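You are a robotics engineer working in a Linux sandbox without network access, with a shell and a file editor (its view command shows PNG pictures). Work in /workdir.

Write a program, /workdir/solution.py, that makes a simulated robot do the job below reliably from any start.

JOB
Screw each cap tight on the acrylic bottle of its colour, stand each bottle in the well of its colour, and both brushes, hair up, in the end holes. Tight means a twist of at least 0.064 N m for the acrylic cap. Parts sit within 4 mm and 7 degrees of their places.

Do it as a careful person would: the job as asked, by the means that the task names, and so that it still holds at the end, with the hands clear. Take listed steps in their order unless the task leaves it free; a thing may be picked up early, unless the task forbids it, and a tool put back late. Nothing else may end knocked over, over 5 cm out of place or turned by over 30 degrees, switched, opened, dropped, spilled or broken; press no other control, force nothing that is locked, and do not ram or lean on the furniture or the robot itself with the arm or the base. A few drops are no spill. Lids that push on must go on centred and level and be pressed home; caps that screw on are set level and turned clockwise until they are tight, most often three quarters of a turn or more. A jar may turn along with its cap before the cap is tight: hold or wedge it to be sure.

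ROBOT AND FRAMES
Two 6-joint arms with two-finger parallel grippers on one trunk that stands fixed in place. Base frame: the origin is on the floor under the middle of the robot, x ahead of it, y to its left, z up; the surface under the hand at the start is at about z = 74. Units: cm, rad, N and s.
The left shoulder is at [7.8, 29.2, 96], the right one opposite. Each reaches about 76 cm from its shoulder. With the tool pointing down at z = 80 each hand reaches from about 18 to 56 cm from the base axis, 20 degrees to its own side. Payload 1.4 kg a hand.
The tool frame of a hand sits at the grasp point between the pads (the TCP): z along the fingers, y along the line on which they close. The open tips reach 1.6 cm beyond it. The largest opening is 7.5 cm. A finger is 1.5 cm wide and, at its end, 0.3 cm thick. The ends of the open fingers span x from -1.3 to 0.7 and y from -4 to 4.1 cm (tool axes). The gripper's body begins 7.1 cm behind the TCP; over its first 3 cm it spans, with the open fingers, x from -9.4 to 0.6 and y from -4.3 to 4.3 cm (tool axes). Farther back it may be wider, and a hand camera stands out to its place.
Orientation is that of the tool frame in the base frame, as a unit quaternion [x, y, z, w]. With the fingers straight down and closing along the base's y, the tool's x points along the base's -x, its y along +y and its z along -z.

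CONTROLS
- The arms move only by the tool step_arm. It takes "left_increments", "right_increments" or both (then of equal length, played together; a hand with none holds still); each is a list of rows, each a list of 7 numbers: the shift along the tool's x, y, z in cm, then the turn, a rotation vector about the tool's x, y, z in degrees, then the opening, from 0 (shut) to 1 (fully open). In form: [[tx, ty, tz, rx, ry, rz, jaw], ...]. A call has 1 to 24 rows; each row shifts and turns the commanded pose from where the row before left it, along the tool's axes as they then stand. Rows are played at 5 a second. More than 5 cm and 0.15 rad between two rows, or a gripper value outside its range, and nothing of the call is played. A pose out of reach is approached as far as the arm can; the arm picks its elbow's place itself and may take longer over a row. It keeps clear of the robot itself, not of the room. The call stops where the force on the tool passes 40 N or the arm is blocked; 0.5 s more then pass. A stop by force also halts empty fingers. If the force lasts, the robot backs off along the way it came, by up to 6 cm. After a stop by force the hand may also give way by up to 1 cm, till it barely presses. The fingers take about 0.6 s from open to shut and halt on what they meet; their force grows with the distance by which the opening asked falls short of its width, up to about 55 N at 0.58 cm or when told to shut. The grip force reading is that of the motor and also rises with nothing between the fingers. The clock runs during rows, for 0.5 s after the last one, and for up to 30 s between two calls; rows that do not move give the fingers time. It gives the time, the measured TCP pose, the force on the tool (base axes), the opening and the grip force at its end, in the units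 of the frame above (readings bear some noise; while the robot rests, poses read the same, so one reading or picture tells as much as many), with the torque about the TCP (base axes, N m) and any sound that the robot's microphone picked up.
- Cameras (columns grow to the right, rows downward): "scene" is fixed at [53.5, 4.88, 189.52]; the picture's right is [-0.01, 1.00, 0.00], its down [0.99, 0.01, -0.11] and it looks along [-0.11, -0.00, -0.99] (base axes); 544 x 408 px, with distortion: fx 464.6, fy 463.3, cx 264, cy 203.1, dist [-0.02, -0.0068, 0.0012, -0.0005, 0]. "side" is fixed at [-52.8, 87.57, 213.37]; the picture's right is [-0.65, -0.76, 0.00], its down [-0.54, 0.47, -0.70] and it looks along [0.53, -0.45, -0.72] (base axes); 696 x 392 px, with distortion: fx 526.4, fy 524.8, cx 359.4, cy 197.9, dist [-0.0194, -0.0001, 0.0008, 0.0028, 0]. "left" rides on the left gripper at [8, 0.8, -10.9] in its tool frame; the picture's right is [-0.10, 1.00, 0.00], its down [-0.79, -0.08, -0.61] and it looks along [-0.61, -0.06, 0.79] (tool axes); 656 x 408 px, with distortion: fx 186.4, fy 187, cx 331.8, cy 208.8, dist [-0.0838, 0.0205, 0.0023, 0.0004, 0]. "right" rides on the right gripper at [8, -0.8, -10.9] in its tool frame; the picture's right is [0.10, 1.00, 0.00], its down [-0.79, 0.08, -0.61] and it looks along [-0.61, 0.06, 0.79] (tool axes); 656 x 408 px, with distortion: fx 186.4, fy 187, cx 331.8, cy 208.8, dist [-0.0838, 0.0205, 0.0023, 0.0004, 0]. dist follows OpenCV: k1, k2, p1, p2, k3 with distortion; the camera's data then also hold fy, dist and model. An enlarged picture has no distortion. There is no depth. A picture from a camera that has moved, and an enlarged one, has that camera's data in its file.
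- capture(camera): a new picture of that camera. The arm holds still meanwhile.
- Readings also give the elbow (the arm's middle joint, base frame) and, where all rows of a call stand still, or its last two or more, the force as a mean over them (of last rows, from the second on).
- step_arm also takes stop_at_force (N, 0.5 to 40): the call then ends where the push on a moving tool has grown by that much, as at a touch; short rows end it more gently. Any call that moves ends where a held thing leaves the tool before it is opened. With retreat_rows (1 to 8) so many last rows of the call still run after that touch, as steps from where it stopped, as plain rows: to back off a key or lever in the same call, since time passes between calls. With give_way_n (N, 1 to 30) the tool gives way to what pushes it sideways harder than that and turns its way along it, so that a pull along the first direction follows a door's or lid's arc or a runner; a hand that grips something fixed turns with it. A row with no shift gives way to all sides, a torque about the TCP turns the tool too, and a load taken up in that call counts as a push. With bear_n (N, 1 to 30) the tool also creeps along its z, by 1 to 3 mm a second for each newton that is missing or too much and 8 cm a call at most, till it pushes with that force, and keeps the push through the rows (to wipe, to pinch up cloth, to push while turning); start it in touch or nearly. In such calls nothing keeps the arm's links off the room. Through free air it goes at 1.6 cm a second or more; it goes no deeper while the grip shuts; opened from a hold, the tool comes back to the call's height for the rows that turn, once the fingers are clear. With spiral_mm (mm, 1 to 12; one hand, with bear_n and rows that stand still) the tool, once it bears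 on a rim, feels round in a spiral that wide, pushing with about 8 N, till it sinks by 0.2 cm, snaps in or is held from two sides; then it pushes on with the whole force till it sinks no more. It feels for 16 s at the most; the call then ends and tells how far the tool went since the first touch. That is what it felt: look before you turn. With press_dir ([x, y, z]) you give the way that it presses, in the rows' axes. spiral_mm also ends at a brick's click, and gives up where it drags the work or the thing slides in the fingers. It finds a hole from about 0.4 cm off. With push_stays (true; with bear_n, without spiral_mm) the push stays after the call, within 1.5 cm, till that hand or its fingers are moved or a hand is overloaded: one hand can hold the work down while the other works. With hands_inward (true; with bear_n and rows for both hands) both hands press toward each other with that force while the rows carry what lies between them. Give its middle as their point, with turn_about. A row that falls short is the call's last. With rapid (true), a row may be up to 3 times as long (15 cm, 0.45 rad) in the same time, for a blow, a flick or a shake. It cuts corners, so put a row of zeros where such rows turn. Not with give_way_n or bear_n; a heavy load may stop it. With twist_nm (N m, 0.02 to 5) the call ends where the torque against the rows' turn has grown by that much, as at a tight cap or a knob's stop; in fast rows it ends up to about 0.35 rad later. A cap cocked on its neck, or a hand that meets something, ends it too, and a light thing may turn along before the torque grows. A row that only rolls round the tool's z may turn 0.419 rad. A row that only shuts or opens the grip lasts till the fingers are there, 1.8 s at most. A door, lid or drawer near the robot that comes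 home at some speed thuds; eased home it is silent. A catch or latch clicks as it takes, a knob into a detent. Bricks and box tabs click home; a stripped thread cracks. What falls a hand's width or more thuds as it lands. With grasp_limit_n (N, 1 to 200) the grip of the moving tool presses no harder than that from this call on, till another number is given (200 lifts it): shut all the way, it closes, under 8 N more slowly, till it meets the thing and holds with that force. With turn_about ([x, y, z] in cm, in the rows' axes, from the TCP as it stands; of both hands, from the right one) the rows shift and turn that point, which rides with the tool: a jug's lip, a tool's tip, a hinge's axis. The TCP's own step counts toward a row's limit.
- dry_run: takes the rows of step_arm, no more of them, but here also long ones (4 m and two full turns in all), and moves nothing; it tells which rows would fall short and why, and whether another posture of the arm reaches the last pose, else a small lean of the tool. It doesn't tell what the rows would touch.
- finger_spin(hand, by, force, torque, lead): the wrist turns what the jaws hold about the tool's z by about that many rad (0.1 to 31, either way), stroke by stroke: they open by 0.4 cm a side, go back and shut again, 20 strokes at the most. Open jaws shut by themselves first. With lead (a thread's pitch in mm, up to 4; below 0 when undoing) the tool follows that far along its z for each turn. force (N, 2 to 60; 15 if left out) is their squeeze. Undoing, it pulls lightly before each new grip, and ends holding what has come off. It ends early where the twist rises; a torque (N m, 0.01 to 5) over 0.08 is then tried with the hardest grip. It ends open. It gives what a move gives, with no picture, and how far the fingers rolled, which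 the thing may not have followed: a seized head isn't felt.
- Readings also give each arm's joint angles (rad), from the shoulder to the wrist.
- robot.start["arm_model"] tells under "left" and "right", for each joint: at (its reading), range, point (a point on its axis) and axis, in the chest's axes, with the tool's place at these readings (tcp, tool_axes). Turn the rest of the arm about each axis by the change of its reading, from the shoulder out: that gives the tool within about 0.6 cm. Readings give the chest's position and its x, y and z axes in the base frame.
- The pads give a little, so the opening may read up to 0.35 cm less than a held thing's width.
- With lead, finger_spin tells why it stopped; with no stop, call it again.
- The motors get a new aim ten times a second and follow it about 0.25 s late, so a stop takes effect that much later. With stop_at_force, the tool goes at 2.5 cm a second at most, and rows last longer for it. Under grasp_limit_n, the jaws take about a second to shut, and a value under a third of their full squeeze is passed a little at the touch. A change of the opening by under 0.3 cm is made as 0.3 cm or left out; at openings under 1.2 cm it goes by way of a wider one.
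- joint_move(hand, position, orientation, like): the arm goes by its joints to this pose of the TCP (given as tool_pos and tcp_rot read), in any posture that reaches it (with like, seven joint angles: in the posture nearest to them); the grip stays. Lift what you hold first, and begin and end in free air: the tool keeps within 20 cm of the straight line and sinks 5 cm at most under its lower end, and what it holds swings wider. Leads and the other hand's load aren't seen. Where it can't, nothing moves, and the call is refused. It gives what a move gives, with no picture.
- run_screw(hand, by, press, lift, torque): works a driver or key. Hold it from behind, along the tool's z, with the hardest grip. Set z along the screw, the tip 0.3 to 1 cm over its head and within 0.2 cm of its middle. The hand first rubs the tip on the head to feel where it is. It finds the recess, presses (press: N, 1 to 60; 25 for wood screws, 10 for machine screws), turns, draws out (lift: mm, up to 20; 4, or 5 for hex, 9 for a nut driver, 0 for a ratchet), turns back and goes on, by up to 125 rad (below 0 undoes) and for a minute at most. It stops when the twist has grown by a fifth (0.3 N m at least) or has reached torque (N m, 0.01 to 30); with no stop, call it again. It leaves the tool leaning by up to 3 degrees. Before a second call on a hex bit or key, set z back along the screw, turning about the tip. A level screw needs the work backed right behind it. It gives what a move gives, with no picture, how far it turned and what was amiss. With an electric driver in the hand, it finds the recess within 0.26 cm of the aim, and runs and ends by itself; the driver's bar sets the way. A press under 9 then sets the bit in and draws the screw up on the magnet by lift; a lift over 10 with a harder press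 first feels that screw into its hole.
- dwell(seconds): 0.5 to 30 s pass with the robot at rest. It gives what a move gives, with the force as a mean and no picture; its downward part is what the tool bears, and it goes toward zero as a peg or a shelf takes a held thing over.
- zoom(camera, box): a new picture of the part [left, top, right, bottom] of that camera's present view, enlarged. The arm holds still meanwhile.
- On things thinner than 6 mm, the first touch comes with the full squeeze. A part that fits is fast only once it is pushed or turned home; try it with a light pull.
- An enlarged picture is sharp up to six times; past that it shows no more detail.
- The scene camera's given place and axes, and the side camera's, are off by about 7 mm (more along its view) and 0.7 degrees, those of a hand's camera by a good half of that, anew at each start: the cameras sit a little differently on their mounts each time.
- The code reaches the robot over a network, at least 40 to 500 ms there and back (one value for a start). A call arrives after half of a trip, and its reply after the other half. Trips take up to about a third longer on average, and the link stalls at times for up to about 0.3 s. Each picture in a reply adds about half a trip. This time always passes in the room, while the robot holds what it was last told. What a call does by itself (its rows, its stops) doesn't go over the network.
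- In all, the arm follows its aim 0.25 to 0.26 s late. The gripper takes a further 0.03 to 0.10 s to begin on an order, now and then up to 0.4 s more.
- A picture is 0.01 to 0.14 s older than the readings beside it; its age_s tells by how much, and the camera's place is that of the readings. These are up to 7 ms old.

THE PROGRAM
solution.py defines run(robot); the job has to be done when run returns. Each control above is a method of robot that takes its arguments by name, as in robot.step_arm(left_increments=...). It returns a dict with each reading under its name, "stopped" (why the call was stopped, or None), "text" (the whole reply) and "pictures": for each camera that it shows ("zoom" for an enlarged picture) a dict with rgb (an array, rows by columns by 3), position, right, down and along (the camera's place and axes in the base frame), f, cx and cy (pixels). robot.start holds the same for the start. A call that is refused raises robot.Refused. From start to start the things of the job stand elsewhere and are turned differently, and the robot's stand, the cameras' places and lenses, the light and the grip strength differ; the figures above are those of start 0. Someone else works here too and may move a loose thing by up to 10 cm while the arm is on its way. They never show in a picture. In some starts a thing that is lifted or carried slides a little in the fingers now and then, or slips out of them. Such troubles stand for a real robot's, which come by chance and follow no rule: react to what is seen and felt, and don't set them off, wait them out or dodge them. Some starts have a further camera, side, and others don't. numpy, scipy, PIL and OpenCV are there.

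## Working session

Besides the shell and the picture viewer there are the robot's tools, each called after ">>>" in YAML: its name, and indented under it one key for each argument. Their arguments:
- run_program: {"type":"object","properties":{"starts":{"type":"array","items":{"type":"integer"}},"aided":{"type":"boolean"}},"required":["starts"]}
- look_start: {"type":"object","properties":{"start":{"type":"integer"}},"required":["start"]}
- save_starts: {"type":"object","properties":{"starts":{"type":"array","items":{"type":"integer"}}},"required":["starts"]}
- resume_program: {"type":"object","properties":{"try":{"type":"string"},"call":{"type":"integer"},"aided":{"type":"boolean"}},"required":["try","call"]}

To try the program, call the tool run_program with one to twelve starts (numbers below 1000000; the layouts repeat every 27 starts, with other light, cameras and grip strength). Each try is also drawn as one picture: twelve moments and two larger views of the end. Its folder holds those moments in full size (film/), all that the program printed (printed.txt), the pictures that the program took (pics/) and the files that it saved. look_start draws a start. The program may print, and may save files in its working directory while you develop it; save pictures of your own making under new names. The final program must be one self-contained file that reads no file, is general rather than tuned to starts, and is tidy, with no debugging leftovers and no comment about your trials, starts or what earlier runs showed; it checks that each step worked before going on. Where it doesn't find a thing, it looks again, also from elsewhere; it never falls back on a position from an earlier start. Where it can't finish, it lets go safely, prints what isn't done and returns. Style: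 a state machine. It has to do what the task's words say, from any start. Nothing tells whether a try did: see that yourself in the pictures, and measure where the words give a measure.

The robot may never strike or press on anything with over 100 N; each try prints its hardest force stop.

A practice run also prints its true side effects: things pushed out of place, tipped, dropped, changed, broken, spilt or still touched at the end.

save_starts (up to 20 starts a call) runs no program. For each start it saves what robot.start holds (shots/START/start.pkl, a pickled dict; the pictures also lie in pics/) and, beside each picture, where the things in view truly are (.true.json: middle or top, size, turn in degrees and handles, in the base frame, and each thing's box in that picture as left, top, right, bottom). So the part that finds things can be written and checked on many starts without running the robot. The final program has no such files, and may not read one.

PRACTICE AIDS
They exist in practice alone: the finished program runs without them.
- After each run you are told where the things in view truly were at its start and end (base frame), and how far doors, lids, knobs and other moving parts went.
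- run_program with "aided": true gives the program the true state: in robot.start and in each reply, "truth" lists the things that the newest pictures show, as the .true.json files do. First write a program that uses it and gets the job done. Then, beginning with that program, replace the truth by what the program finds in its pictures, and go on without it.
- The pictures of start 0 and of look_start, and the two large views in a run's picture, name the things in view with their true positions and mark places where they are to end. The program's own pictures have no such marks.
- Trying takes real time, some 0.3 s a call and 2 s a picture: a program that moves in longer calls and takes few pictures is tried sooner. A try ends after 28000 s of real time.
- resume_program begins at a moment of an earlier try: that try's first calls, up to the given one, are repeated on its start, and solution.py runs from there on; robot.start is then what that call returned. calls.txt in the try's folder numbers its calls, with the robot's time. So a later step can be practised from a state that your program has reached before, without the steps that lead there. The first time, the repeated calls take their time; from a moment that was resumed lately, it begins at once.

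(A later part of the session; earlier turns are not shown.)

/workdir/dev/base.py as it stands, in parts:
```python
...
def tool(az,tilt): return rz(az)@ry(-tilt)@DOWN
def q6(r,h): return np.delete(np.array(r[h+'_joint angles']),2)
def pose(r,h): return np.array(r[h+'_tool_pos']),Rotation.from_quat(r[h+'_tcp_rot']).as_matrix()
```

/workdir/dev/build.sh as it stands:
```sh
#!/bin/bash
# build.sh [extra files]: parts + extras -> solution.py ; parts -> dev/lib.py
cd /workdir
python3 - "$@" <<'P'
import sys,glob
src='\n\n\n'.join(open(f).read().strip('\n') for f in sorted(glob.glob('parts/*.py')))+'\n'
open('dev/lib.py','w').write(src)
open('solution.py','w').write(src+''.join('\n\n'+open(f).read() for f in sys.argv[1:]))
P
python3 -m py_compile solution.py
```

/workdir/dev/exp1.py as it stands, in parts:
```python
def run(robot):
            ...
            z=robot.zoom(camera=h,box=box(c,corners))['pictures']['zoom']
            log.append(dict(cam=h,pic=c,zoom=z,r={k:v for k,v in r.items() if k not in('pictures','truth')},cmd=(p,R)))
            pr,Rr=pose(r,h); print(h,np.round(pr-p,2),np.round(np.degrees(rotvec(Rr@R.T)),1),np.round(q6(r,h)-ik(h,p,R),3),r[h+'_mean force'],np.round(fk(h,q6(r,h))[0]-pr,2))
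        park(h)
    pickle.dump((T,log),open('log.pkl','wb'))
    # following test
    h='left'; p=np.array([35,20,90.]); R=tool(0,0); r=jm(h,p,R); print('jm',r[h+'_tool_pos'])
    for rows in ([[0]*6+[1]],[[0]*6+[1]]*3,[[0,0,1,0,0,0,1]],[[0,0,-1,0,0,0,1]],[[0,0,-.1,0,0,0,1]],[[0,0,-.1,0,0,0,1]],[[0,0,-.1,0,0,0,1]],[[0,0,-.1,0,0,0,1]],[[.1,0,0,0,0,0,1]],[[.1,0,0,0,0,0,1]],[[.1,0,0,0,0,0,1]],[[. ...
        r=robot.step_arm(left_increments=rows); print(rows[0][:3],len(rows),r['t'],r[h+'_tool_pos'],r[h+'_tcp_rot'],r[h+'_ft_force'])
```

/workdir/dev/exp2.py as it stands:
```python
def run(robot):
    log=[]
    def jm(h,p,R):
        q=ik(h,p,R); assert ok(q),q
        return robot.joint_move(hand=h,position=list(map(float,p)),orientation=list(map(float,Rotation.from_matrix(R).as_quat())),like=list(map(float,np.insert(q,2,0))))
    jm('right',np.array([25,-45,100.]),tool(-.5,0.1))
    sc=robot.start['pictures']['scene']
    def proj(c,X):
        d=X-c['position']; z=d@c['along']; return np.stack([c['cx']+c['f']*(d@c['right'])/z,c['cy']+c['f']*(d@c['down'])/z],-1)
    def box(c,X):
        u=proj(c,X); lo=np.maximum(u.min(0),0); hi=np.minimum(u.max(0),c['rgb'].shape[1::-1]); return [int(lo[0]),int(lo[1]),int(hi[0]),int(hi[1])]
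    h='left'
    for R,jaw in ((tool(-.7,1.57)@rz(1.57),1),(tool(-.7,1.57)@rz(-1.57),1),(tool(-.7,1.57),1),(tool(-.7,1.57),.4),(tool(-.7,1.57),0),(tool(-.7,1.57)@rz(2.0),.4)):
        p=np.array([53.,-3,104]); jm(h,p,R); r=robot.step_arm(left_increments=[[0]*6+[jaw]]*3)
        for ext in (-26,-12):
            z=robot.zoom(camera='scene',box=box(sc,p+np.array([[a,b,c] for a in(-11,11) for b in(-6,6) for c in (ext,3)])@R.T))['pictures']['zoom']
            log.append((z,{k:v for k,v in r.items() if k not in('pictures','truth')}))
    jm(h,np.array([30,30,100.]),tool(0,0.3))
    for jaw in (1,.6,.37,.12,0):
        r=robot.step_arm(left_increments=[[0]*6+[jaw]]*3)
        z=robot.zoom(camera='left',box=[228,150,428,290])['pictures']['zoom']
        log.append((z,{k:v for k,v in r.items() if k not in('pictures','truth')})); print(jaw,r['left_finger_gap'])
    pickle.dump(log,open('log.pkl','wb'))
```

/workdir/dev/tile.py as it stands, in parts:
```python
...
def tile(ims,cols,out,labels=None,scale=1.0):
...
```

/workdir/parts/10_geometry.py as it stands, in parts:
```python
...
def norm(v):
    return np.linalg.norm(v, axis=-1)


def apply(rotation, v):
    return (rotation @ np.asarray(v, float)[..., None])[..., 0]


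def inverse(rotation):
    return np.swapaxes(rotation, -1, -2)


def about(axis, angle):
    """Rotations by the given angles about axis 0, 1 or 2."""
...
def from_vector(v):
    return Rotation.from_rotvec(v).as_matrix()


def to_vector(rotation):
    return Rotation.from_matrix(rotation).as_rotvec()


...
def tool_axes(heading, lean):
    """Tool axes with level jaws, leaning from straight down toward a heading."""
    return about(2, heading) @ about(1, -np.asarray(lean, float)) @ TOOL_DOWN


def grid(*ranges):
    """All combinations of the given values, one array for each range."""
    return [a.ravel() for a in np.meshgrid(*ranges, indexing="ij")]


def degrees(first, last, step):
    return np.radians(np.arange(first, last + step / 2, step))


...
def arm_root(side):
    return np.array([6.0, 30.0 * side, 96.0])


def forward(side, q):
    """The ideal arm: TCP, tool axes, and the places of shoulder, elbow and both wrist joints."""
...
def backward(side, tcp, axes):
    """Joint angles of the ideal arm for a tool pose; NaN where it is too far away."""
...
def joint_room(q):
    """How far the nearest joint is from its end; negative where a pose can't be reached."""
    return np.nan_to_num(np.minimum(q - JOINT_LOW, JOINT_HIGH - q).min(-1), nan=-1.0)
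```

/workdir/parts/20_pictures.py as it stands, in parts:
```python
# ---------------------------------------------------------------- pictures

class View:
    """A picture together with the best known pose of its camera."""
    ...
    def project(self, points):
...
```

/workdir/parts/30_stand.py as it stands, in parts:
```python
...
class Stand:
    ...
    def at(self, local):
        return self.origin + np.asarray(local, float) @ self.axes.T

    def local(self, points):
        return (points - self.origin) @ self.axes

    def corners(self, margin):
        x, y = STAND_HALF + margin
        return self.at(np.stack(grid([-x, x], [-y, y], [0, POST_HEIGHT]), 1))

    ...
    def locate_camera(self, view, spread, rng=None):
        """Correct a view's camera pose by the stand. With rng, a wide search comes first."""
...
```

```bash
cd /workdir/parts; cat > 40_arm.py <<'E'
# -------------------------------------------------------------------- arms

FULL_GAP = 7.5
JOINT_FRICTION = np.array([0.001, 0.005, 0.004, 0.009, 0.009, 0.009])    # rad by which a joint trails its aim
JOINT_SLACK = np.array([0.0008, 0.001, 0.0012, 0.002, 0.002, 0.004])     # rad that count as arrived
JOINT_MARGIN = 0.04


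class Camera:
    """One of the robot's cameras. `pose_of` corrects the stated pose of its pictures."""

    def __init__(self, robot, name):
        self.robot, self.name = robot, name
        self.full = View(robot.start["pictures"][name])
        self.turn, self.shift = np.eye(3), np.zeros(3)

    def pose_of(self, view):
        return view.stated_place + self.shift, self.turn @ view.stated_axes

    def present(self):
        """A view that projects as a whole picture taken now would."""
        self.full.place, self.full.axes = self.pose_of(self.full)
        return self.full

    def adopt(self, view):
        self.turn, self.shift = view.axes @ view.stated_axes.T, view.place - view.stated_place

    def zoom(self, low, high):
        size = self.full.size
        half = np.minimum(np.maximum((high - low) / 2, size / 12), size / 2)
        middle = np.clip((low + high) / 2, half, size - half)
        box = [int(round(v)) for v in np.concatenate([middle - half, middle + half])]
        view = View(self.robot.zoom(camera=self.name, box=box)["pictures"]["zoom"])
        view.place, view.axes = self.pose_of(view)
        return view

    def look(self, points):
        """An enlarged picture that takes in the points."""
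        pixels = np.clip(self.present().project(points), 0, self.full.size)
        return self.zoom(pixels.min(0), pixels.max(0))


class HandCamera(Camera):
    def __init__(self, robot, arm):
        super().__init__(robot, arm.name)
        self.arm = arm
        tcp, axes, _ = forward(arm.side, arm.q)
        self.mount_place, self.mount_axes = (self.full.place - tcp) @ axes, axes.T @ self.full.axes

    def joints_of(self, view):
        axes = view.stated_axes @ self.mount_axes.T
        return backward(self.arm.side, view.stated_place - axes @ self.mount_place, axes)

    def pose_at(self, q):
        tcp, axes = self.arm.pose(q)
        errors = self.arm.errors
        return (tcp + apply(axes, self.mount_place + errors[14:17]),
                axes @ from_vector(errors[11:14]) @ self.mount_axes)

    def pose_of(self, view):
        return self.pose_at(self.arm.q if view is self.full else self.joints_of(view))


class Arm:
    """One arm, with a model of how its true pose differs from its readings."""

    # joint zeros, shift and tilt of the arm's foot, turn and shift of the hand camera
    ERROR_SPREAD = np.repeat([0.015, 0.03, 0.9, 0.008, 0.004, 0.35], [3, 3, 3, 2, 3, 3])

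    def __init__(self, robot, name):
        self.robot, self.name, self.side = robot, name, 1 if name == "left" else -1
        self.errors = np.zeros(17)
        self.read(robot.start)
        self.aim, self.opening = self.q, self.gap
        self.camera = HandCamera(robot, self)

    def read(self, reply):
        axes = Rotation.from_quat(reply[self.name + "_tcp_rot"]).as_matrix()
        self.q = backward(self.side, np.array(reply[self.name + "_tool_pos"]), axes)
        if np.isnan(self.q).any():
            self.q = np.delete(reply[self.name + "_joint angles"], 2)
        self.gap, self.force = reply[self.name + "_finger_gap"], np.array(reply[self.name + "_ft_force"])
        return reply

    def foot(self):
        return arm_root(self.side), from_vector(np.append(self.errors[9:11], 0)), self.errors[6:9]

    def pose(self, q=None):
        """The true TCP and tool axes at joint readings."""
        tcp, axes, _ = forward(self.side, (self.q if q is None else q) + self.errors[:6])
        root, tilt, shift = self.foot()
        return (tcp - root) @ tilt.T + root + shift, tilt @ axes

    def joints(self, tcp, axes):
        """The joint readings at which the tool truly has a pose."""
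        root, tilt, shift = self.foot()
        return backward(self.side, (tcp - shift - root) @ tilt + root, tilt.T @ axes) - self.errors[:6]

    def calibrate(self, views):
        """Fit the error model to views whose true camera poses are known."""
        q = np.array([self.camera.joints_of(v) for v in views])
        places, axes = np.array([v.place for v in views]), np.array([v.axes for v in views])

        def misfit(errors):
            self.errors = errors
            place, turned = self.camera.pose_at(q)
            return np.concatenate([(place - places).ravel() / 0.06, to_vector(turned @ inverse(axes)).ravel() / 0.0025,
                                   errors / self.ERROR_SPREAD])

        result = least_squares(misfit, self.errors, x_scale=self.ERROR_SPREAD, loss="soft_l1", f_scale=2.5)
        self.errors = result.x
        return np.sqrt(np.mean(result.fun[:6 * len(views)] ** 2))

    def swing_to(self, q):
        """Go by the joints; this also makes the commanded pose known."""
        tcp, axes, _ = forward(self.side, q)
        reply = self.read(self.robot.joint_move(
            hand=self.name, position=tcp.tolist(), orientation=Rotation.from_matrix(axes).as_quat().tolist(),
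            like=np.insert(q, 2, 0).tolist()))
        self.aim = self.q if reply["stopped"] else q
        return reply

    def send(self, aims, **options):
        """Play one row for each of at most 24 joint aims."""
        tcp, axes, _ = forward(self.side, np.vstack([self.aim, aims]))
        back = inverse(axes[:-1])
        rows = np.column_stack([apply(back, np.diff(tcp, axis=0)), np.degrees(to_vector(back @ axes[1:])),
                                np.full(len(aims), self.opening / FULL_GAP)])
        reply = self.read(self.robot.step_arm(**{self.name + "_increments": rows.tolist()}, **options))
        reply["short"] = any("out of reach" in key for key in reply)
        self.aim = self.q if reply["stopped"] or reply["short"] or "bear_n" in options else aims[-1]
        return reply

    def follow(self, path, stride=3.0, **options):
        """Run along a path of joint angles, with each aim set ahead by the joint's friction."""
        path = np.vstack([self.q, path])
        tcp, axes, _ = forward(self.side, path)
        cost = np.maximum(norm(np.diff(tcp, axis=0)) / stride,
                          norm(to_vector(inverse(axes[:-1]) @ axes[1:])) / min(0.11, 0.06 * stride))
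        progress = np.concatenate([[0], np.cumsum(cost + 1e-6)])
        stations = np.linspace(0, progress[-1], int(progress[-1]) + 2)
        points = np.stack([np.interp(stations, progress, column) for column in path.T], 1)
        lead, aims = np.clip(self.aim - self.q, -JOINT_FRICTION, JOINT_FRICTION), []
        for before, point in zip(points, points[1:]):
            keen = np.minimum(np.abs(point - before) / (0.5 * JOINT_SLACK), 1)
            lead = lead + keen * (JOINT_FRICTION * np.sign(point - before) - lead)
            aims.append(point + lead)
        for part in np.array_split(np.array(aims), (len(aims) - 1) // 24 + 1):
            reply = self.send(part, **options)
            if reply["stopped"] or reply["short"]:
                break
        return reply

    def settle(self, q, tolerance=0.06, tries=5):
        """Nudge the aim until the tool rests at the pose of the joint angles q."""
        for _ in range(tries):
            if self.miss(q) < tolerance:
                break
            error = q - self.q
            way = np.sign(error)
            lead = np.maximum((self.aim - self.q) * way, 0.8 * JOINT_FRICTION) * way
            self.send(np.where(np.abs(error) > JOINT_SLACK, q + lead, self.aim)[None])
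        return self.miss(q)

    def miss(self, q):
        """How far the tool and the space of a few centimetres round it are from their place at q."""
        tcp, axes = self.pose(np.array([self.q, q]))
        return norm(tcp[0] - tcp[1]) + 3 * norm(to_vector(axes[0] @ axes[1].T))

    def line(self, tcp, axes, start=None, count=8):
        """Joint angles along a straight move to a pose."""
        first, turned = self.pose(start)
        parts = np.linspace(0, 1, count + 1)[1:, None]
        return self.joints(first + parts * (tcp - first), from_vector(parts * to_vector(axes @ turned.T)) @ turned)

    def grip(self, opening, force=None):
        self.opening = float(np.clip(opening, 0, FULL_GAP))
        return self.send(np.tile(self.aim, (2, 1)), **({} if force is None else {"grasp_limit_n": force}))

E
cd ..; cat > dev/harness.py <<'E'
import pickle, time
np.set_printoptions(precision=2,suppress=True,linewidth=200)
LOGF=open('log.txt','w')
def P(*a): print(*a,file=LOGF,flush=True)
def park_q(arm): return backward(arm.side,np.array([6,54.*arm.side,101]),tool_axes(np.pi/2*arm.side,0.0))
def calib_poses(arm,stand,rng,n=8):
    N=1500
    axes=tool_axes(rng.uniform(-1.5,1.5,N),rng.uniform(-.15,1.0,N))@about(0,rng.uniform(-.4,.4,N))
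    look=axes@[-.17,0,.985]; cam=stand.at(np.c_[np.zeros(N),rng.uniform(-6,6,N),np.full(N,3.)])-look*rng.uniform(21,30,(N,1))
    tcp=cam-axes@arm.camera.mount_place; q=arm.joints(tcp,axes)
    good=(joint_room(q)>.12)&(tcp[:,2]>90)&(cam[:,2]>92)&(stand.local(tcp)[:,0]<5)&(look[:,2]<-.6)
    q=q[good]; ch=[np.argmin(norm(q-q.mean(0)))]
    while len(ch)<n: ch.append(np.argmax(norm((q[:,None]-q[ch])*[2,1,1,1,1.5,.7]).min(1)))
    return q[ch]
def setup(robot,hands=('left','right'),n=8):
    rng=np.random.default_rng(0)
    arms={h:Arm(robot,h) for h in ('left','right')}
    for a in arms.values(): a.swing_to(park_q(a))
    T=[t for t in robot.start['truth'] if t['name']=='paint stand'][0]
    stand=Stand(*T['centre'][:2],np.radians(T['yaw']+90))
    for h in hands:
        a=arms[h]; views=[]
        for q in calib_poses(a,stand,rng,n):
            a.swing_to(q); v=a.camera.look(stand.corners(3 if len(views)<2 else 1)); p0,R0=v.place,v.axes
            okk=stand.locate_camera(v,(.05,.7) if not views else (.015,.4),rng)
            if okk: views.append(v); rms=a.calibrate(views)
            P(h,okk,'pred err',v.place-p0,np.degrees(to_vector(v.axes@R0.T)),'rms %.2f'%rms)
        P(h,np.degrees(a.errors[:6]),a.errors[6:9],np.degrees(a.errors[9:14]),a.errors[14:])
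        a.views=views; a.swing_to(park_q(a))
    return arms,stand,rng
E
cat > dev/exp3.py <<'E'
def run(robot):
    arms,stand,rng=setup(robot,('left',))
    a=arms['left']; a.swing_to(a.joints(np.array([35,20,95.]),tool_axes(0,.3)))
    def rep(tag,q):
        p,R=a.pose(); p1,R1=a.pose(q); P(tag,p-p1,np.degrees(to_vector(R@R1.T)),'e',(q-a.q)*1e3,'lead',(a.aim-a.q)*1e3,'F',a.force)
    for k in range(7):
        while True:
            p=np.array([rng.uniform(25,55),rng.uniform(0,30),92]); R=tool_axes(rng.uniform(-1,1),rng.uniform(0,.6)); q=a.joints(p,R)
            if joint_room(q)>.1 and joint_room(a.joints(p-[0,0,4],R))>.1: break
        a.follow(np.linspace(a.q,q,20)); rep('go',q)
        for i in range(4):
            if a.miss(q)<.05: break
            a.settle(q,.05,1); rep('   st',q)
        for dz in (1,2,4):
            L=a.line(p-[0,0,dz],R); a.follow(L,stride=.5); rep('  down',L[-1])
    # force stop behaviour
    p=np.array([30,28,78.]); R=tool_axes(0,0); a.follow(a.line(p+[0,0,12],R)); a.grip(0); a.follow(a.line(p,R)); a.settle(a.joints(p,R))
    for opt in (dict(stop_at_force=4),dict(stop_at_force=10),dict(bear_n=10),dict(bear_n=20,push_stays=True)):
        if 'bear_n' in opt:
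            a.follow(a.line(p-[0,0,1.6],R),stride=.4); r=a.send(np.tile(a.aim,(8,1)),**opt)
        else: r=a.follow(a.line(p-[0,0,3.5],R),stride=.25,**opt)
        P(opt,{k:v for k,v in r.items() if k not in('text','pictures','truth') and not k.startswith(('right','chest'))}); P(' at',a.pose()[0])
        r=a.read(robot.dwell(seconds=1)); P(' dwell',a.pose()[0],r['left_mean force'])
        q=a.joints(p,R); a.follow(a.line(p,R),stride=.5); rep(' back',q)
        a.swing_to(q); rep(' sync',q)
    fp=[]
    a.follow(a.line(p+[0,0,12],R))
    for g in (7.5,3,0):
        a.grip(g); t,R=a.pose(); fp.append((a.gap,a.camera.look(t+np.stack(grid([-2,1],[-6.5,6.5],[-3,2.5]),1)@R.T)))
E
dev/build.sh dev/harness.py dev/exp3.py
```

```text
(no output)
```

>>> run_program:
  starts: [0]
  aided: true

```text
start 0: the program ran to its end; ended at 137 s after 109 calls; force stops 0; side effects: none; picture: runs/007_start0/film.png
truly, at the start (base frame, cm): acrylic bottle middle [39.0, -31.0, 79.0], turned 178.0 degrees; acrylic bottle middle [55.5, 17.2, 79.0], turned -157.0 degrees; acrylic bottle middle [32.7, -36.3, 79.0], turned 143.0 degrees; acrylic bottle middle [39.6, 49.9, 75.7], turned 176.0 degrees; acrylic bottle middle [47.3, 35.9, 79.0], turned 0.0 degrees; shader brush middle [31.0, 3.3, 76.3], turned -1.0 degrees; shader brush middle [35.8, 3.3, 76.3], turned -1.0 degrees; acrylic cap middle [60.1, 22.9, 75.5], turned 9.0 degrees; acrylic cap middle [34.0, -20.2, 75.6], turned 165.0 degrees; acrylic cap middle [40.3, 18.3, 75.6], turned 125.0 degrees; acrylic cap middle [49.6, -29.9, 75.6], turned 10.0 degrees; acrylic cap middle [54.3, -5.1, 75.6], turned -61.0 degrees; painting board middle [43.0, 3.0, 75.1], turned -90.0 degrees; paint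 stand middle [47.6, 3.0, 77.9], turned -90.0 degrees
truly, at the end (base frame, cm): acrylic bottle middle [39.0, -31.0, 79.0], turned 178.0 degrees; acrylic bottle middle [55.5, 17.2, 79.0], turned -157.0 degrees; acrylic bottle middle [32.7, -36.3, 79.0], turned 143.0 degrees; acrylic bottle middle [39.6, 49.9, 75.7], turned 176.0 degrees; acrylic bottle middle [47.3, 35.9, 79.0], turned 0.0 degrees; shader brush middle [31.0, 3.3, 76.3], turned -1.0 degrees; shader brush middle [35.8, 3.3, 76.3], turned -1.0 degrees; acrylic cap middle [60.1, 22.9, 75.5], turned 9.0 degrees; acrylic cap middle [34.0, -20.2, 75.6], turned 165.0 degrees; acrylic cap middle [40.3, 18.3, 75.6], turned 125.0 degrees; acrylic cap middle [49.6, -29.9, 75.6], turned 10.0 degrees; acrylic cap middle [54.3, -5.1, 75.6], turned -61.0 degrees; painting board middle [43.0, 3.0, 75.1], turned -90.0 degrees; paint stand middle [47.6, 3.0, 77.9], turned -90.0 degrees
```

```bash
cd /workdir; cat $(ls -d runs/*/ | tail -1)log.txt | cut -c1-520
```

```text
left True pred err [ 0.85 -0.14 -0.33] [1.14 2.68 1.33] rms 0.06
left True pred err [0.21 0.66 0.02] [ 0.41  0.67 -0.3 ] rms 0.86
left True pred err [ 0.11 -0.09  0.19] [ 0.26 -0.16  1.02] rms 1.52
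left True pred err [ 0.16  0.07 -0.23] [-0.28  0.26  0.38] rms 1.45
left True pred err [0.15 0.16 0.09] [ 0.16  0.17 -1.04] rms 1.82
left True pred err [-0.   -0.16 -0.21] [-0.37 -0.39  0.31] rms 1.83
left True pred err [ 0.08  0.15 -0.23] [ 0.45  0.1  -0.51] rms 1.83
left True pred err [0.06 0.03 0.02] [-0.02  0.53  0.66] rms 1.92
left [-0.39 -0.48  0.38  2.69 -0.46  1.16] [ 1.14 -0.04 -0.3 ] [ 0.63  0.29 -0.33 -0.18 -0.  ] [-0.5  -0.21  0.44]
go [0.16 0.11 0.19] [-0.12 -0.12  1.12] e [  4.24  -1.31   9.46  -3.82  -1.82 -15.33] lead [  3.24   3.69   5.46   5.18 -10.82 -24.33] F [-8.2  2.8 -2.6]
   st [-0.06  0.01  0.  ] [-0.03  0.24 -0.81] e [ 0.48 -1.93  3.36 -6.85  4.78 14.08] lead [  3.71  -5.93   8.83 -14.05  -4.22 -10.25] F [ 8.2 -3.1  1.1]
   st [0.06 0.06 0.05] [ 0.03 -0.15 -0.63] e [ 1.24  0.44  1.37 -0.98  1.14 12.24] lead [  4.48  -5.49  10.19 -15.02   8.34  19.44] F [-5.2  1.6 -1.5]
   st [-0.   -0.05 -0.13] [-0.   -0.09  0.14] e [-1.41  0.7  -6.21  7.36 -1.28 -3.69] lead [ 3.08 -5.24  3.99 -6.69  5.92 15.75] F [ 6.2 -0.8  1.4]
   st [0.12 0.12 0.07] [-0.2  -0.09  0.75] e [ 4.75 -0.18  2.97  0.89  1.07 -8.81] lead [ 3.95 -6.11 -0.23  8.09  8.27 10.63] F [-0.6 -0.8 -3.3]
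  down [-0.06  0.12 -0.09] [0.31 0.02 0.04] e [ 0.27  1.54 -6.03  2.28 -4.93  0.51] lead [ 1.27  6.54 -2.03 -6.72  3.89 -8.49] F [0.5 0.1 1.9]
  down [-0.01  0.05 -0.09] [ 0.21  0.05 -0.12] e [-0.37 -1.57 -1.05  0.3  -2.73  2.29] lead [  0.63   3.43   2.95  -8.7  -11.73  -0.54] F [-4.9  0.8  0.7]
  down [0.   0.08 0.02] [-0.16  0.11  0.01] e [ 3.11  0.21  0.55 -1.93  3.81  2.17] lead [  3.77   5.21   4.55 -10.93  -5.19   9.3 ] F [-1.  -0.1  3.1]
go [-0.1   0.21 -0.24] [ 0.08  0.81 -1.5 ] e [ 6.47 -0.89 -8.26  6.93 11.27 33.17] lead [ 7.47 -5.89 -4.26 15.93 20.27 42.17] F [ 5.7 -3.9  0.7]
   st [ 0.01  0.1  -0.03] [ 0.05 -0.37  1.3 ] e [ -0.43   3.61  -6.08  -0.07  -6.76 -23.68] lead [  7.04  -1.39 -10.35  15.86  13.51  18.49] F [-0.7  1.8 -3.2]
   st [-0.08 -0.05  0.08] [ 0.14 -0.02 -0.09] e [-3.55 -0.07  3.22 -5.04 -2.25 -1.96] lead [ 3.92  3.93 -7.13 10.89 -9.45 -9.16] F [-3.5  4.  -0.9]
   st [-0.03  0.08 -0.16] [-0.09  0.3   0.  ] e [ 3.27 -0.27 -5.9   4.3   4.97  2.95] lead [ 2.47  3.73 -2.7  -2.9  -4.48 -4.25] F [-2.5  1.1  1.7]
   st [-0.04  0.05 -0.17] [ 0.03  0.33 -0.09] e [ 1.97 -2.55 -3.05  1.95  3.79  3.43] lead [ 4.44  1.45 -6.25  9.15 10.99 -3.77] F [-3.5  2.9 -1.2]
  down [-0.14  0.15 -0.15] [ 0.06  0.22 -0.1 ] e [  1.24   3.72 -11.     4.51   2.03   2.95] lead [ 2.24  8.72 -7.   -4.49 11.03 11.79] F [0.3 0.7 2.3]
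  down [0.02 0.1  0.03] [ 0.12 -0.02  0.02] e [ 1.51  1.47 -0.87 -1.34 -1.64  1.27] lead [  2.51   6.47   3.13 -10.34   7.36  10.27] F [-0.5  0.9  2.6]
  down [-0.06  0.01  0.02] [0.28 0.27 0.04] e [-0.96 -4.04  6.78 -9.94 -0.45 -1.68] lead [  0.04   0.96  10.78 -18.94  -7.13   7.32] F [-0.8  1.   1.9]
go [-0.02  0.28 -0.01] [0.04 0.1  0.57] e [ 7.09 -0.48  0.03 -1.14 -0.86 -2.75] lead [  6.09   4.52  -3.97   7.86  -9.86 -11.75] F [-8.3  0.3 -2.1]
   st [ 0.01 -0.02  0.02] [-0.04  0.36 -0.11] e [  0.02  -6.57  10.38 -10.2    1.56   1.88] lead [ 6.11 -1.57  6.38 -1.2  -7.44 -7.12] F [-6.4  1.3 -0.6]
   st [-0.2  -0.04 -0.24] [-0.09  0.51 -0.22] e [-0.59 -1.88 -6.74 -0.39  2.85  3.14] lead [ 5.49 -5.88 -0.36 -7.59 -6.15 -5.86] F [ 7.5 -0.7  2. ]
   st [ 0.   -0.15  0.03] [-0.05 -0.27 -0.34] e [-3.71  4.24 -4.68  4.98  0.58  2.13] lead [ 2.38 -1.64 -7.88 -2.22  7.78 -6.87] F [ 4.4 -0.8 -1.1]
   st [0.13 0.06 0.09] [-0.07 -0.25 -0.08] e [ 2.06 -0.3   3.99  0.46  1.19  3.37] lead [ 1.26  3.7  -3.88  7.66  8.39 -5.63] F [-7.9 -0.5 -0.5]
  down [-0.02  0.06 -0.19] [ 0.29 -0.03 -0.08] e [-0.75 -0.08 -7.62  7.67 -4.93  1.33] lead [ 0.25  4.92 -3.62 -1.33  3.94  9.43] F [-7.2  0.  -1.7]
  down [ 0.05  0.01 -0.11] [-0.14  0.16  0.05] e [ 1.54 -5.17  3.19 -0.71  2.74  0.44] lead [ 0.74 -0.17  7.19 -9.71 -6.26  9.44] F [-0.2 -0.7  2.5]
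  down [-0.07  0.08 -0.07] [-0.05  0.37  0.14] e [ 2.6  -3.96  2.84 -5.32  1.57 -0.03] lead [  3.6    1.04   6.84 -14.32  10.45   8.97] F [ 0.2 -0.3  2.1]
go [-0.27  0.2  -0.06] [ 0.13  0.48 -1.35] e [ 1.44  5.25 -9.23  1.01  3.6  25.46] lead [ 2.44  0.25 -5.23 10.01 12.6  34.46] F [ 5.3 -3.3  0. ]
   st [-0.07  0.17 -0.09] [ 0.16 -0.06  1.02] e [  1.45   4.24  -8.79   0.4   -3.21 -16.67] lead [  3.89   8.24 -14.02   9.4    9.38  17.79] F [-1.4  1.1 -0.1]
   st [ 0.1  -0.2   0.04] [-0.06 -0.26  0.37] e [ -4.04  -3.55   6.37  -0.69  -2.   -10.73] lead [ -0.15   4.69  -7.65   8.31  -9.2  -17.93] F [-3.4  3.1 -0.1]
   st [-0.19  0.19 -0.12] [ 0.18  0.42 -0.22] e [ 2.06  2.12 -7.61 -1.09  1.89  5.98] lead [  1.26  -1.88  -4.41   7.91  -7.31 -11.95] F [ 4.  -4.3 -0.4]
   st [-0.18  0.03 -0.09] [ 0.09  0.37 -0.33] e [-1.08 -0.25 -3.49 -1.51  2.66  4.79] lead [ 0.19  3.75 -7.9   7.49 -6.54 11.99] F [-2.6  3.  -1.7]
  down [-0.12  0.18 -0.06] [0.26 0.18 0.02] e [ 1.23  2.33 -5.41 -2.06 -1.79  0.93] lead [  0.23   7.33  -1.41 -11.06   7.21   9.93] F [-0.3 -0.4  2.7]
  down [-0.09  0.1  -0.06] [0.17 0.39 0.04] e [ 1.72 -2.39  0.65 -5.36  1.67  1.09] lead [  2.72   2.61   4.65 -14.36  -7.14  10.09] F [-0.8  0.1  3.5]
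  down [ 0.03  0.07 -0.03] [0.21 0.28 0.13] e [ 2.15 -5.02  5.57 -6.75 -0.01 -0.16] lead [  3.15  -0.02   9.57 -15.75   7.16   8.84] F [-0.4  0.7  1.2]
go [-0.04  0.06 -0.08] [-0.08  0.57  1.07] e [  4.9   -3.68   1.26  -3.73   3.97 -15.36] lead [  5.9   -8.68   5.26 -12.73  -5.03 -24.36] F [ 4.1 -3.6  1.6]
   st [-0.   -0.05  0.15] [-0.12 -0.39 -0.92] e [-2.89  5.92 -0.42  0.85  0.56 13.58] lead [  3.01  -2.76   4.84 -11.88   7.76 -10.78] F [ 3.8 -2.5  1.7]
   st [ 0.16  0.04 -0.07] [-0.04 -0.26 -0.15] e [ 3.26 -0.69 -2.52  6.91 -0.81  6.38] lead [ 2.46  3.31  2.75 -5.82  6.39 13.58] F [-0.7 -0.4  2.5]
   st [ 0.08 -0.05 -0.02] [ 0.13  0.18 -0.02] e [ 0.99 -7.17  6.98 -3.65  0.81  1.19] lead [ 3.45 -3.17  3.78  3.55  8.01 14.77] F [-4.   4.  -2.3]
   st [-0.02  0.09 -0.01] [0.11 0.2  0.23] e [ 2.29 -0.79  0.76 -3.85  0.5  -1.98] lead [  5.74  -4.79   4.53 -11.05   7.7   11.6 ] F [ 4.5 -4.   1.5]
  down [-0.01  0.16 -0.02] [0.38 0.21 0.15] e [ 2.29 -2.26  2.02 -7.01 -2.21  0.32] lead [  3.29   2.74   6.02 -16.01   6.1   -3.4 ] F [-0.8  0.4  1.9]
  down [-0.15  0.16 -0.05] [0.3  0.62 0.11] e [  2.54  -2.56   1.81 -10.65   3.66  -0.36] lead [  3.54   2.44   5.81 -19.65  -5.34  -1.03] F [-1.8  0.3  2.4]
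  down [-0.12  0.11 -0.05] [0.32 0.36 0.13] e [-0.03 -1.92  0.91 -7.4  -0.41 -2.28] lead [  0.97   3.08   4.91 -16.4    8.59  -3.57] F [-0.1 -0.1  3.1]
go [ 0.21  0.21 -0.04] [-0.21  0.   -0.72] e [10.95 -5.97  3.99  5.82  5.92 23.25] lead [  9.95 -10.97  -0.01  14.82  14.92  32.25] F [ 0.6 -0.5 -2.7]
   st [-0.1  -0.04  0.13] [-0.01  0.    0.63] e [ -1.73   4.5    0.65  -6.98  -0.95 -12.83] lead [ 8.21 -6.47  3.85  7.83 13.97 19.41] F [6.1 0.  1. ]
   st [-0.03  0.2  -0.17] [0.47 0.35 0.31] e [ 2.87 -5.54 -1.2  -1.15 -7.08 -1.9 ] lead [ 2.07 -1.54  2.   -8.35  7.84 -9.1 ] F [-3.1 -0.4 -1.1]
   st [ 0.01  0.08 -0.06] [0.1  0.07 0.17] e [ 2.2  -1.52 -0.89  0.71 -1.53 -0.64] lead [ 4.27 -5.52  2.31 -6.49 -8.73 -7.84] F [ 3.6 -0.7 -0.3]
   st [-0.02  0.01  0.05] [-0.1  0.  -0.1] e [ 1.38  1.58  0.19 -1.1   2.03  2.93] lead [ 5.66 -3.93  3.39 -8.3  -5.17 -4.27] F [ 2.9 -0.9 -0.7]
  down [-0.13 -0.01  0.03] [ 0.19  0.26 -0.32] e [-2.94  0.08  1.4  -6.12 -2.17  3.01] lead [ -1.94   5.08   5.4  -15.12   6.4   10.78] F [0.  1.1 1.3]
  down [-0.11  0.01 -0.1 ] [-0.06  0.53 -0.21] e [ 1.09 -5.29  1.11 -4.02  3.24  4.54] lead [  0.09  -0.29   5.11 -13.02  -5.38  13.54] F [-0.1  0.8  3. ]
  down [-0.15 -0.02 -0.11] [ 0.27  0.66 -0.18] e [-3.62 -7.46  3.22 -7.95 -2.41 -0.06] lead [ -2.62  -2.46   7.22 -16.95   6.58   8.94] F [-1.3  0.9  2.1]
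go [-0.03  0.03 -0.01] [-0.13  0.06  1.1 ] e [  2.49   0.43  -1.12   0.76  -0.18 -16.94] lead [  1.49   5.43  -5.12   9.76  -9.18 -25.94] F [-8.7 -0.5 -1.5]
   st [-0.1  -0.02 -0.02] [-0.07  0.37 -0.77] e [-0.58 -2.44  2.98 -7.59  3.52 12.53] lead [  0.91   2.56  -1.02   1.41  -5.48 -13.41] F [-7.3  0.6 -1.4]
   st [-0.1   0.01 -0.02] [ 0.03  0.35 -0.43] e [-0.31 -2.15  2.48 -6.81  1.08  7.16] lead [  1.18  -6.15   5.68 -14.01   8.28  14.36] F [ 3.  -0.5  0.2]
   st [ 0.03  0.01 -0.09] [-0.08  0.03  0.16] e [ 0.94 -2.2  -0.37  2.28  1.17 -2.03] lead [  2.43  -8.35   5.3  -11.73   8.37  12.33] F [-1.3  0.3 -1.4]
   st [-0.17 -0.07 -0.07] [-0.    0.38  0.29] e [-1.68  0.06 -2.83 -3.38 -0.43 -6.74] lead [ 0.75 -8.29  2.85  3.82  6.77  7.62] F [-1.9  0.6 -3.4]
  down [-0.1   0.14 -0.07] [-0.04  0.25  0.27] e [ 3.96 -0.32 -2.27 -1.73  1.02 -0.83] lead [  2.96   4.68   1.73 -10.73   2.19  -9.83] F [-0.6 -0.3  2.3]
  down [-0.04  0.11 -0.08] [-0.    0.36  0.04] e [ 2.77 -4.75  3.71 -5.38  0.86  1.97] lead [  3.77   0.25   7.71 -14.38   8.36  -7.03] F [-1.6  0.6  3.2]
  down [-0.07  0.13 -0.05] [-0.01  0.36  0.16] e [ 3.37 -3.55  3.24 -6.05  0.78  0.62] lead [  4.37   1.45   7.24 -15.05   9.56   6.01] F [-0.6  1.3  2.4]
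{'stop_at_force': 4} {'stopped': "stopped in row 11 (left hand): the force on the tool changed by as much as was asked; the commanded pose now lies on the row's line, as far along as the tool got", 't': 105.2, 'left_tool_pos': [30.14, 27.76, 76.2], 'left_tcp_rot': [0.014, 1.0, -0.003, 0.021], 'left_ft_force': [-0.3, 0.2, -3.8], 'left_moment': [-0.03, -0.04, -0.04], 'left_finger_gap': 0.0, 'left_gripper_force': 40.7, 'left_joint angles': [0.08, 0.396, 0.0, 2.328, 0.375, 1.569, 0.052], 'left_elbow': [18.11, 29.02, 12
 at [29.92 27.97 76.05]
 dwell [29.77 28.05 76.12] [3.45, -0.29, -2.86]
 back [ 0.17 -0.02  0.04] [-0.01 -0.53 -0.06] e [-0.71  3.95 -1.14  6.37 -0.57  0.33] lead [ 0.29 -1.05 -5.14 15.37  2.96 -5.89] F [-0.5  0.2 -4.1]
 sync [ 0.13 -0.01 -0.01] [-0.   -0.18 -0.06] e [-0.22 -1.64  2.62  2.16 -0.15  0.77] lead [-0.22 -1.64  2.62  2.16 -0.15  0.77] F [-4.1 -0.5  0.9]
{'stop_at_force': 10} {'stopped': "stopped in row 11 (left hand): the force on the tool changed by as much as was asked; the commanded pose now lies on the row's line, as far along as the tool got", 't': 111.7, 'left_tool_pos': [30.1, 27.77, 76.12], 'left_tcp_rot': [0.015, 1.0, -0.003, 0.025], 'left_ft_force': [1.7, 0.6, 2.9], 'left_moment': [0.09, 0.08, -0.02], 'left_finger_gap': 0.0, 'left_gripper_force': 41.3, 'left_joint angles': [0.08, 0.393, 0.0, 2.339, 0.361, 1.569, 0.052], 'left_elbow': [18.01, 29.01, 120.3
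 at [29.88 27.98 75.96]
 dwell [29.88 27.98 75.97] [1.7, 0.22, 3.27]
 back [0.19 0.06 0.15] [-0.01 -0.18  0.17] e [ 3.    1.87  6.73 -5.46 -0.08 -0.  ] lead [ 2.   -3.13  2.73  3.54  0.5   3.24] F [ 3.5 -0.1 -3.2]
 sync [0.16 0.05 0.1 ] [-0.01 -0.18  0.06] e [ 2.28  1.13  4.92 -2.91 -0.07  1.28] lead [ 2.28  1.13  4.92 -2.91 -0.07  1.28] F [-0.5 -0.3  1.9]
{'bear_n': 10} {'stopped': None, 't': 119.7, 'left_tool_pos': [30.08, 27.84, 76.07], 'left_tcp_rot': [0.013, 1.0, -0.002, 0.019], 'left_ft_force': [2.1, 0.4, 9.9], 'left_mean force': [-0.55, 0.35, 11.08], 'left_moment': [0.04, -0.01, -0.03], 'left_finger_gap': 0.0, 'left_gripper_force': 41.2, 'left_joint angles': [0.079, 0.401, 0.0, 2.328, 0.372, 1.569, 0.052], 'left_elbow': [18.28, 29.0, 120.3], "left joints allow a turn about the tool's z of": [2.269, -2.094], 'short': False}
 at [29.87 28.05 75.93]
 dwell [29.87 28.05 75.93] [2.33, -0.37, 10.0]
 back [ 0.14 -0.06 -0.11] [-0.12 -0.87 -0.07] e [ -1.26   5.13 -10.13  20.31   1.    -0.29] lead [ -0.92   0.13 -14.13  29.31  -5.48  -3.37] F [ 0.   0.3 -4.3]
 sync [ 0.08  0.03 -0.04] [-0.01 -0.53  0.05] e [ 1.11  4.15 -6.13 11.17 -0.52  0.14] lead [ 1.11  4.15 -6.13 11.17 -0.52  0.14] F [-3.1 -0.5 -0.1]
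{'bear_n': 20, 'push_stays': True} {'stopped': None, 't': 127.1, 'left_tool_pos': [29.79, 27.76, 75.97], 'left_tcp_rot': [0.015, 1.0, -0.003, 0.015], 'left_ft_force': [3.7, 0.6, 22.6], 'left_mean force': [0.86, 0.64, 19.97], 'left_still pressing with': 20, 'left_moment': [0.02, -0.01, 0.0], 'left_finger_gap': 0.0, 'left_gripper_force': 41.3, 'left_joint angles': [0.082, 0.405, 0.0, 2.332, 0.375, 1.567, 0.052], 'left_elbow': [18.3, 29.0, 120.31], "left joints allow a turn about the tool's z of": [2.269, -2.094], 'sh
 at [29.58 27.97 75.84]
 dwell [29.58 27.97 75.84] [2.79, 0.73, 21.7]
 back [ 0.45 -0.08 -0.51] [-0.   -1.1  -0.07] e [ -2.79 -13.77  -4.74  37.68  -1.37  -1.74] lead [ -3.79 -18.77  -8.74  46.68   5.83  -0.13] F [ 0.3  1.3 -4.1]
 sync [ 0.09 -0.02 -0.13] [-0.   -0.3   0.05] e [-0.49 -2.72 -2.46 10.32 -0.35 -1.49] lead [-0.49 -2.72 -2.46 10.32 -0.35 -1.49] F [ 0.9 -0.8 -4.2]
```

```bash
cd /workdir; sed -i 's/a.swing_to(q); v=a.camera.look/a.swing_to(q); a.read(robot.dwell(seconds=0.5)); v=a.camera.look/' dev/harness.py; cat > dev/exp3.py <<'E'
def run(robot):
    arms,stand,rng=setup(robot,('left',))
    a=arms['left']; q0=a.joints(np.array([42,15,88.]),tool_axes(-.3,.3)); a.swing_to(q0)
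    def rep(tag,r): P(tag,'q',np.round((a.q-q0)*1e3).astype(int),'J',np.round((np.delete(r['left_joint angles'],2)-q0)*1e3).astype(int))
    rep('0',a.read(robot.dwell(seconds=1)))
    sc=np.array([1,1,1,1.5,1.5,1.5])*1e-3
    for k in list(range(2,25,2))+list(range(22,-3,-2)):
        rep('%d'%k,a.send((q0+k*sc)[None]))
    rep('dw',a.read(robot.dwell(seconds=2)))
    for k in (40,20,26,10,60):
        rep('jump %d'%k,a.send((q0+k*sc)[None])); rep('   dw',a.read(robot.dwell(seconds=.5))); rep('   dw',a.read(robot.dwell(seconds=1.5)))
    for k0,k in ((60,20),(20,60),(60,0)):
        rep('ramp %d'%k,a.send(q0+np.linspace(k0,k,10)[:,None]*sc)); rep('   dw',a.read(robot.dwell(seconds=1)))
E
dev/build.sh dev/harness.py dev/exp3.py
```

```text
(no output)
```

>>> run_program:
  starts: [0]
  aided: true

```text
start 0: the program crashed; ended at 57 s after 56 calls; force stops 0; side effects: none; picture: runs/008_start0/film.png
truly, at the start (base frame, cm): acrylic bottle middle [39.0, -31.0, 79.0], turned 178.0 degrees; acrylic bottle middle [55.5, 17.2, 79.0], turned -157.0 degrees; acrylic bottle middle [32.7, -36.3, 79.0], turned 143.0 degrees; acrylic bottle middle [39.6, 49.9, 75.7], turned 176.0 degrees; acrylic bottle middle [47.3, 35.9, 79.0], turned 0.0 degrees; shader brush middle [31.0, 3.3, 76.3], turned -1.0 degrees; shader brush middle [35.8, 3.3, 76.3], turned -1.0 degrees; acrylic cap middle [60.1, 22.9, 75.5], turned 9.0 degrees; acrylic cap middle [34.0, -20.2, 75.6], turned 165.0 degrees; acrylic cap middle [40.3, 18.3, 75.6], turned 125.0 degrees; acrylic cap middle [49.6, -29.9, 75.6], turned 10.0 degrees; acrylic cap middle [54.3, -5.1, 75.6], turned -61.0 degrees; painting board middle [43.0, 3.0, 75.1], turned -90.0 degrees; paint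 stand middle [47.6, 3.0, 77.9], turned -90.0 degrees
truly, at the end (base frame, cm): acrylic bottle middle [39.0, -31.0, 79.0], turned 178.0 degrees; acrylic bottle middle [55.5, 17.2, 79.0], turned -157.0 degrees; acrylic bottle middle [32.7, -36.3, 79.0], turned 143.0 degrees; acrylic bottle middle [39.6, 49.9, 75.7], turned 176.0 degrees; acrylic bottle middle [47.3, 35.9, 79.0], turned 0.0 degrees; shader brush middle [31.0, 3.3, 76.3], turned -1.0 degrees; shader brush middle [35.8, 3.3, 76.3], turned -1.0 degrees; acrylic cap middle [60.1, 22.9, 75.5], turned 9.0 degrees; acrylic cap middle [34.0, -20.2, 75.6], turned 165.0 degrees; acrylic cap middle [40.3, 18.3, 75.6], turned 125.0 degrees; acrylic cap middle [49.6, -29.9, 75.6], turned 10.0 degrees; acrylic cap middle [54.3, -5.1, 75.6], turned -61.0 degrees; paint stand middle [47.6, 3.0, 77.9], turned -90.0 degrees; painting board middle [43.0, 3.0, 75.1], turned -90.0 degrees; paint stand leaflet middle [76.8, -5.1, 87.3], turned -76.0 degrees
Traceback (most recent call last):
  File "solution.py", line 604, in run
    rep('jump %d'%k,a.send((q0+k*sc)[None])); rep('   dw',a.read(robot.dwell(seconds=.5))); rep('   dw',a.read(robot.dwell(seconds=1.5)))
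                    ~~~~~~^^^^^^^^^^^^^^^^^
  File "solution.py", line 510, in send
    reply = self.read(self.robot.step_arm(**{self.name + "_increments": rows.tolist()}, **options))
                      ~~~~~~~~~~~~~~~~~~~^^^^^^^^^^^^^^^^^^^^^^^^^^^^^^^^^^^^^^^^^^^^^^^^^^^^^^^^^
Refused: row 1 steps farther than a row can; nothing moved
```

```bash
cd /workdir; cat $(ls -d runs/*/ | tail -1)log.txt | cut -c1-200
```

```text
left True pred err [ 0.93 -0.16 -0.31] [1.13 2.6  1.41] rms 0.06
left True pred err [ 0.25  0.7  -0.  ] [0.52 0.28 0.32] rms 0.23
left True pred err [ 0.07 -0.21  0.02] [ 0.07 -0.16  0.23] rms 0.36
left True pred err [ 0.11  0.17 -0.3 ] [-0.31  0.04  0.21] rms 0.69
left True pred err [0.11 0.11 0.09] [ 0.07  0.22 -0.34] rms 0.87
left True pred err [-0.08 -0.05 -0.14] [-0.15 -0.01 -0.02] rms 0.83
left True pred err [ 0.04 -0.02 -0.16] [0.28 0.23 0.13] rms 0.87
left True pred err [0.12 0.05 0.01] [0.09 0.16 0.05] rms 0.88
left [-0.45 -0.25  0.38  2.8  -0.41  1.17] [ 1.19 -0.14 -0.36] [ 0.39 -0.1  -0.29 -0.23 -0.  ] [-0.45 -0.22  0.55]
0 q [-1 -3  0  5 -7 -7] J [-1 -4  2  4 -7 -8]
2 q [ 1 -3  1  4 -5 -8] J [ 1 -2  2  4 -3 -8]
4 q [ 4 -3  5  3 -3 -7] J [ 3 -2  3  4 -3 -8]
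6 q [ 3 -1  8  4 -2 -2] J [ 3 -1  9  4 -2 -2]
8 q [ 4  3 10  5 -3 -2] J [ 4  3 10  4 -2 -1]
10 q [ 8  7 10  7  8  6] J [ 8  8 10  6  7  6]
12 q [ 9  5 20  5  9  8] J [10  6 19  6  9  8]
14 q [ 9  7 19  8  8  8] J [10  8 19  9  9  8]
16 q [16  9 22 13 18 12] J [17 10 23 13 18 12]
18 q [15 11 21 16 19 19] J [15 10 23 14 18 17]
20 q [16 20 17 26 22 18] J [17 19 19 25 21 17]
22 q [18 20 19 26 23 18] J [17 20 19 27 23 17]
24 q [22 20 26 26 30 26] J [24 22 24 27 30 25]
22 q [21 24 23 31 30 27] J [22 24 23 30 30 27]
20 q [19 24 17 31 29 27] J [20 24 17 30 30 25]
18 q [18 23 16 33 29 28] J [17 22 17 30 28 25]
16 q [17 23 10 30 29 24] J [17 24 10 30 28 25]
14 q [17 22  8 31 28 26] J [18 22  7 30 28 25]
12 q [15 21  7 28 25 24] J [15 22  5 30 25 25]
10 q [14 18  6 25 22 24] J [15 17  7 25 23 24]
8 q [14 13  8 19 22 24] J [15 13  9 18 23 24]
6 q [ 7 11 10 17 17 21] J [ 8 12  9 16 14 20]
4 q [ 8 10  3 17 15 22] J [ 8 10  3 16 14 20]
2 q [ 6  8  0 14 14 12] J [ 6  8  0 13 14 13]
0 q [ 1  5 -2  9  7 10] J [ 1  5 -2  7  7 12]
-2 q [  1   4 -10   7   8  13] J [ 1  5 -9  6  7 10]
dw q [  1   3 -10   6   8  12] J [  1   5 -10   6   7  10]
```

```bash
cd /workdir
python3 - <<'E'
import re
f='/workdir/parts/40_arm.py'; s=open(f).read()
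s=s.replace('JOINT_FRICTION = np.array([0.001, 0.005, 0.004, 0.009, 0.009, 0.009])','JOINT_FRICTION = np.array([0.002, 0.004, 0.002, 0.009, 0.008, 0.010])')
a=s.index('        for part in np.array_split(np.array(aims)'); b=s.index('    def line(')
s=s[:a]+'''        aims += aims[-1:] * (2 if stride > 1 and not options else 0)
        for part in np.array_split(np.array(aims), (len(aims) - 1) // 24 + 1):
            reply = self.send(part, **options)
            if reply["stopped"] or reply["short"]:
                break
        return reply

    def settle(self, q, tolerance=0.08, point=(0, 0, 0), tries=10):
        """Nudge the aim until a point of the tool rests where the joint angles q put it."""
        for attempt in range(tries):
            if self.miss(q, point) < tolerance * (1 + attempt / tries):
                break
            error = q - self.q
            way = np.sign(error)
            slack = np.maximum(0.7 * JOINT_FRICTION - (self.aim - self.q) * way, 0) * way
            self.send((self.aim + np.where(np.abs(error) > JOINT_SLACK, 0.7 * error + slack, 0))[None])
        return self.miss(q, point)

    def miss(self, q, point):
        tcp, axes = self.pose(np.array([self.q, q]))
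        shift = np.diff(tcp + apply(axes, point), axis=0)[0]
        return norm(shift * [1, 1, 0.6]) + max(0, 6 * norm(to_vector(axes[0] @ axes[1].T)) - 0.06)

'''+s[b:]
s=s.replace('JOINT_SLACK = np.array([0.0008, 0.001, 0.0012, 0.002, 0.002, 0.004])','JOINT_SLACK = np.array([0.001, 0.0015, 0.002, 0.003, 0.003, 0.005])')
open(f,'w').write(s)
E
cat >> dev/harness.py <<'E'
def brief(r,h): return {k:v for k,v in r.items() if k not in('text','pictures','truth','short') and not k.startswith(('right' if h=='left' else 'left','chest')) and not any(w in k for w in('elbow','joint','tcp_rot','tool_pos'))}
def things(r,name): return [t for t in r['truth'] if t['name']==name]
def near(robot,name,p,cam='scene'):
    r=robot.capture(camera=cam); t=min(things(r,name),key=lambda t:norm(np.array(t['centre'][:2])-p[:2])); return t['centre'],t['yaw'],t['tilt']
def ball(c,r): return np.array(c)+np.stack(grid([-r,r],[-r,r],[-r,r]),1)
def go(a,p,R,stride=3,tol=None,point=(0,0,0),**o):
    L=a.line(np.array(p,float),R); assert joint_room(L).min()>0,(p,L); r=a.follow(L,stride=stride,**o)
    if tol: P('   settle %.2f'%a.settle(L[-1],tol,point))
    return r
E
cat > dev/exp4.py <<'E'
def run(robot):
    arms,stand,rng=setup(robot,('left','right'))
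    a=arms['left']; b=arms['right']; h='left'; R=tool_axes(0,0)
    cap=np.array([40.3,18.3,75.65]); bot=np.array([47.3,35.9,74.6])
    def state(tag,r=None):
        P(tag,a.pose()[0],brief(r,h) if r else ''); a.camera.look(ball(a.pose()[0]+[0,0,-3],3))
        P('     cap',near(robot,'acrylic cap',a.pose()[0],'left'),'bottle',near(robot,'acrylic bottle',a.pose()[0],'left'))
    a.swing_to(a.joints(np.array([40.3,18.3,92]),R)); a.grip(4.5)
    go(a,[40.3,18.3,79.5],R,tol=.08); a.camera.look(ball(cap,2.5))
    go(a,[40.3,18.3,76.6],R,stride=1,tol=.08); r=a.grip(0,15); state('grip',r)
    go(a,[40.3,18.3,88],R); go(a,[47.3,35.9,88],R); go(a,[47.3,35.9,86.0],R,stride=1,tol=.06); state('above')
    r=go(a,[47.3,35.9,83.0],R,stride=.2,stop_at_force=5); state('down',r)
    r=a.send(np.tile(a.aim,(5,1)),bear_n=6); state('bear',r)
    for k in range(3):
        r=a.read(robot.finger_spin(hand=h,by=3.2,force=15,torque=.1,lead=3)); a.aim=a.q; state('spin',r); P(r['text'][-300:])
    a.opening=5; go(a,[47.3,35.9,90],R); state('up')
E
dev/build.sh dev/harness.py dev/exp4.py
```

```text
(no output)
```

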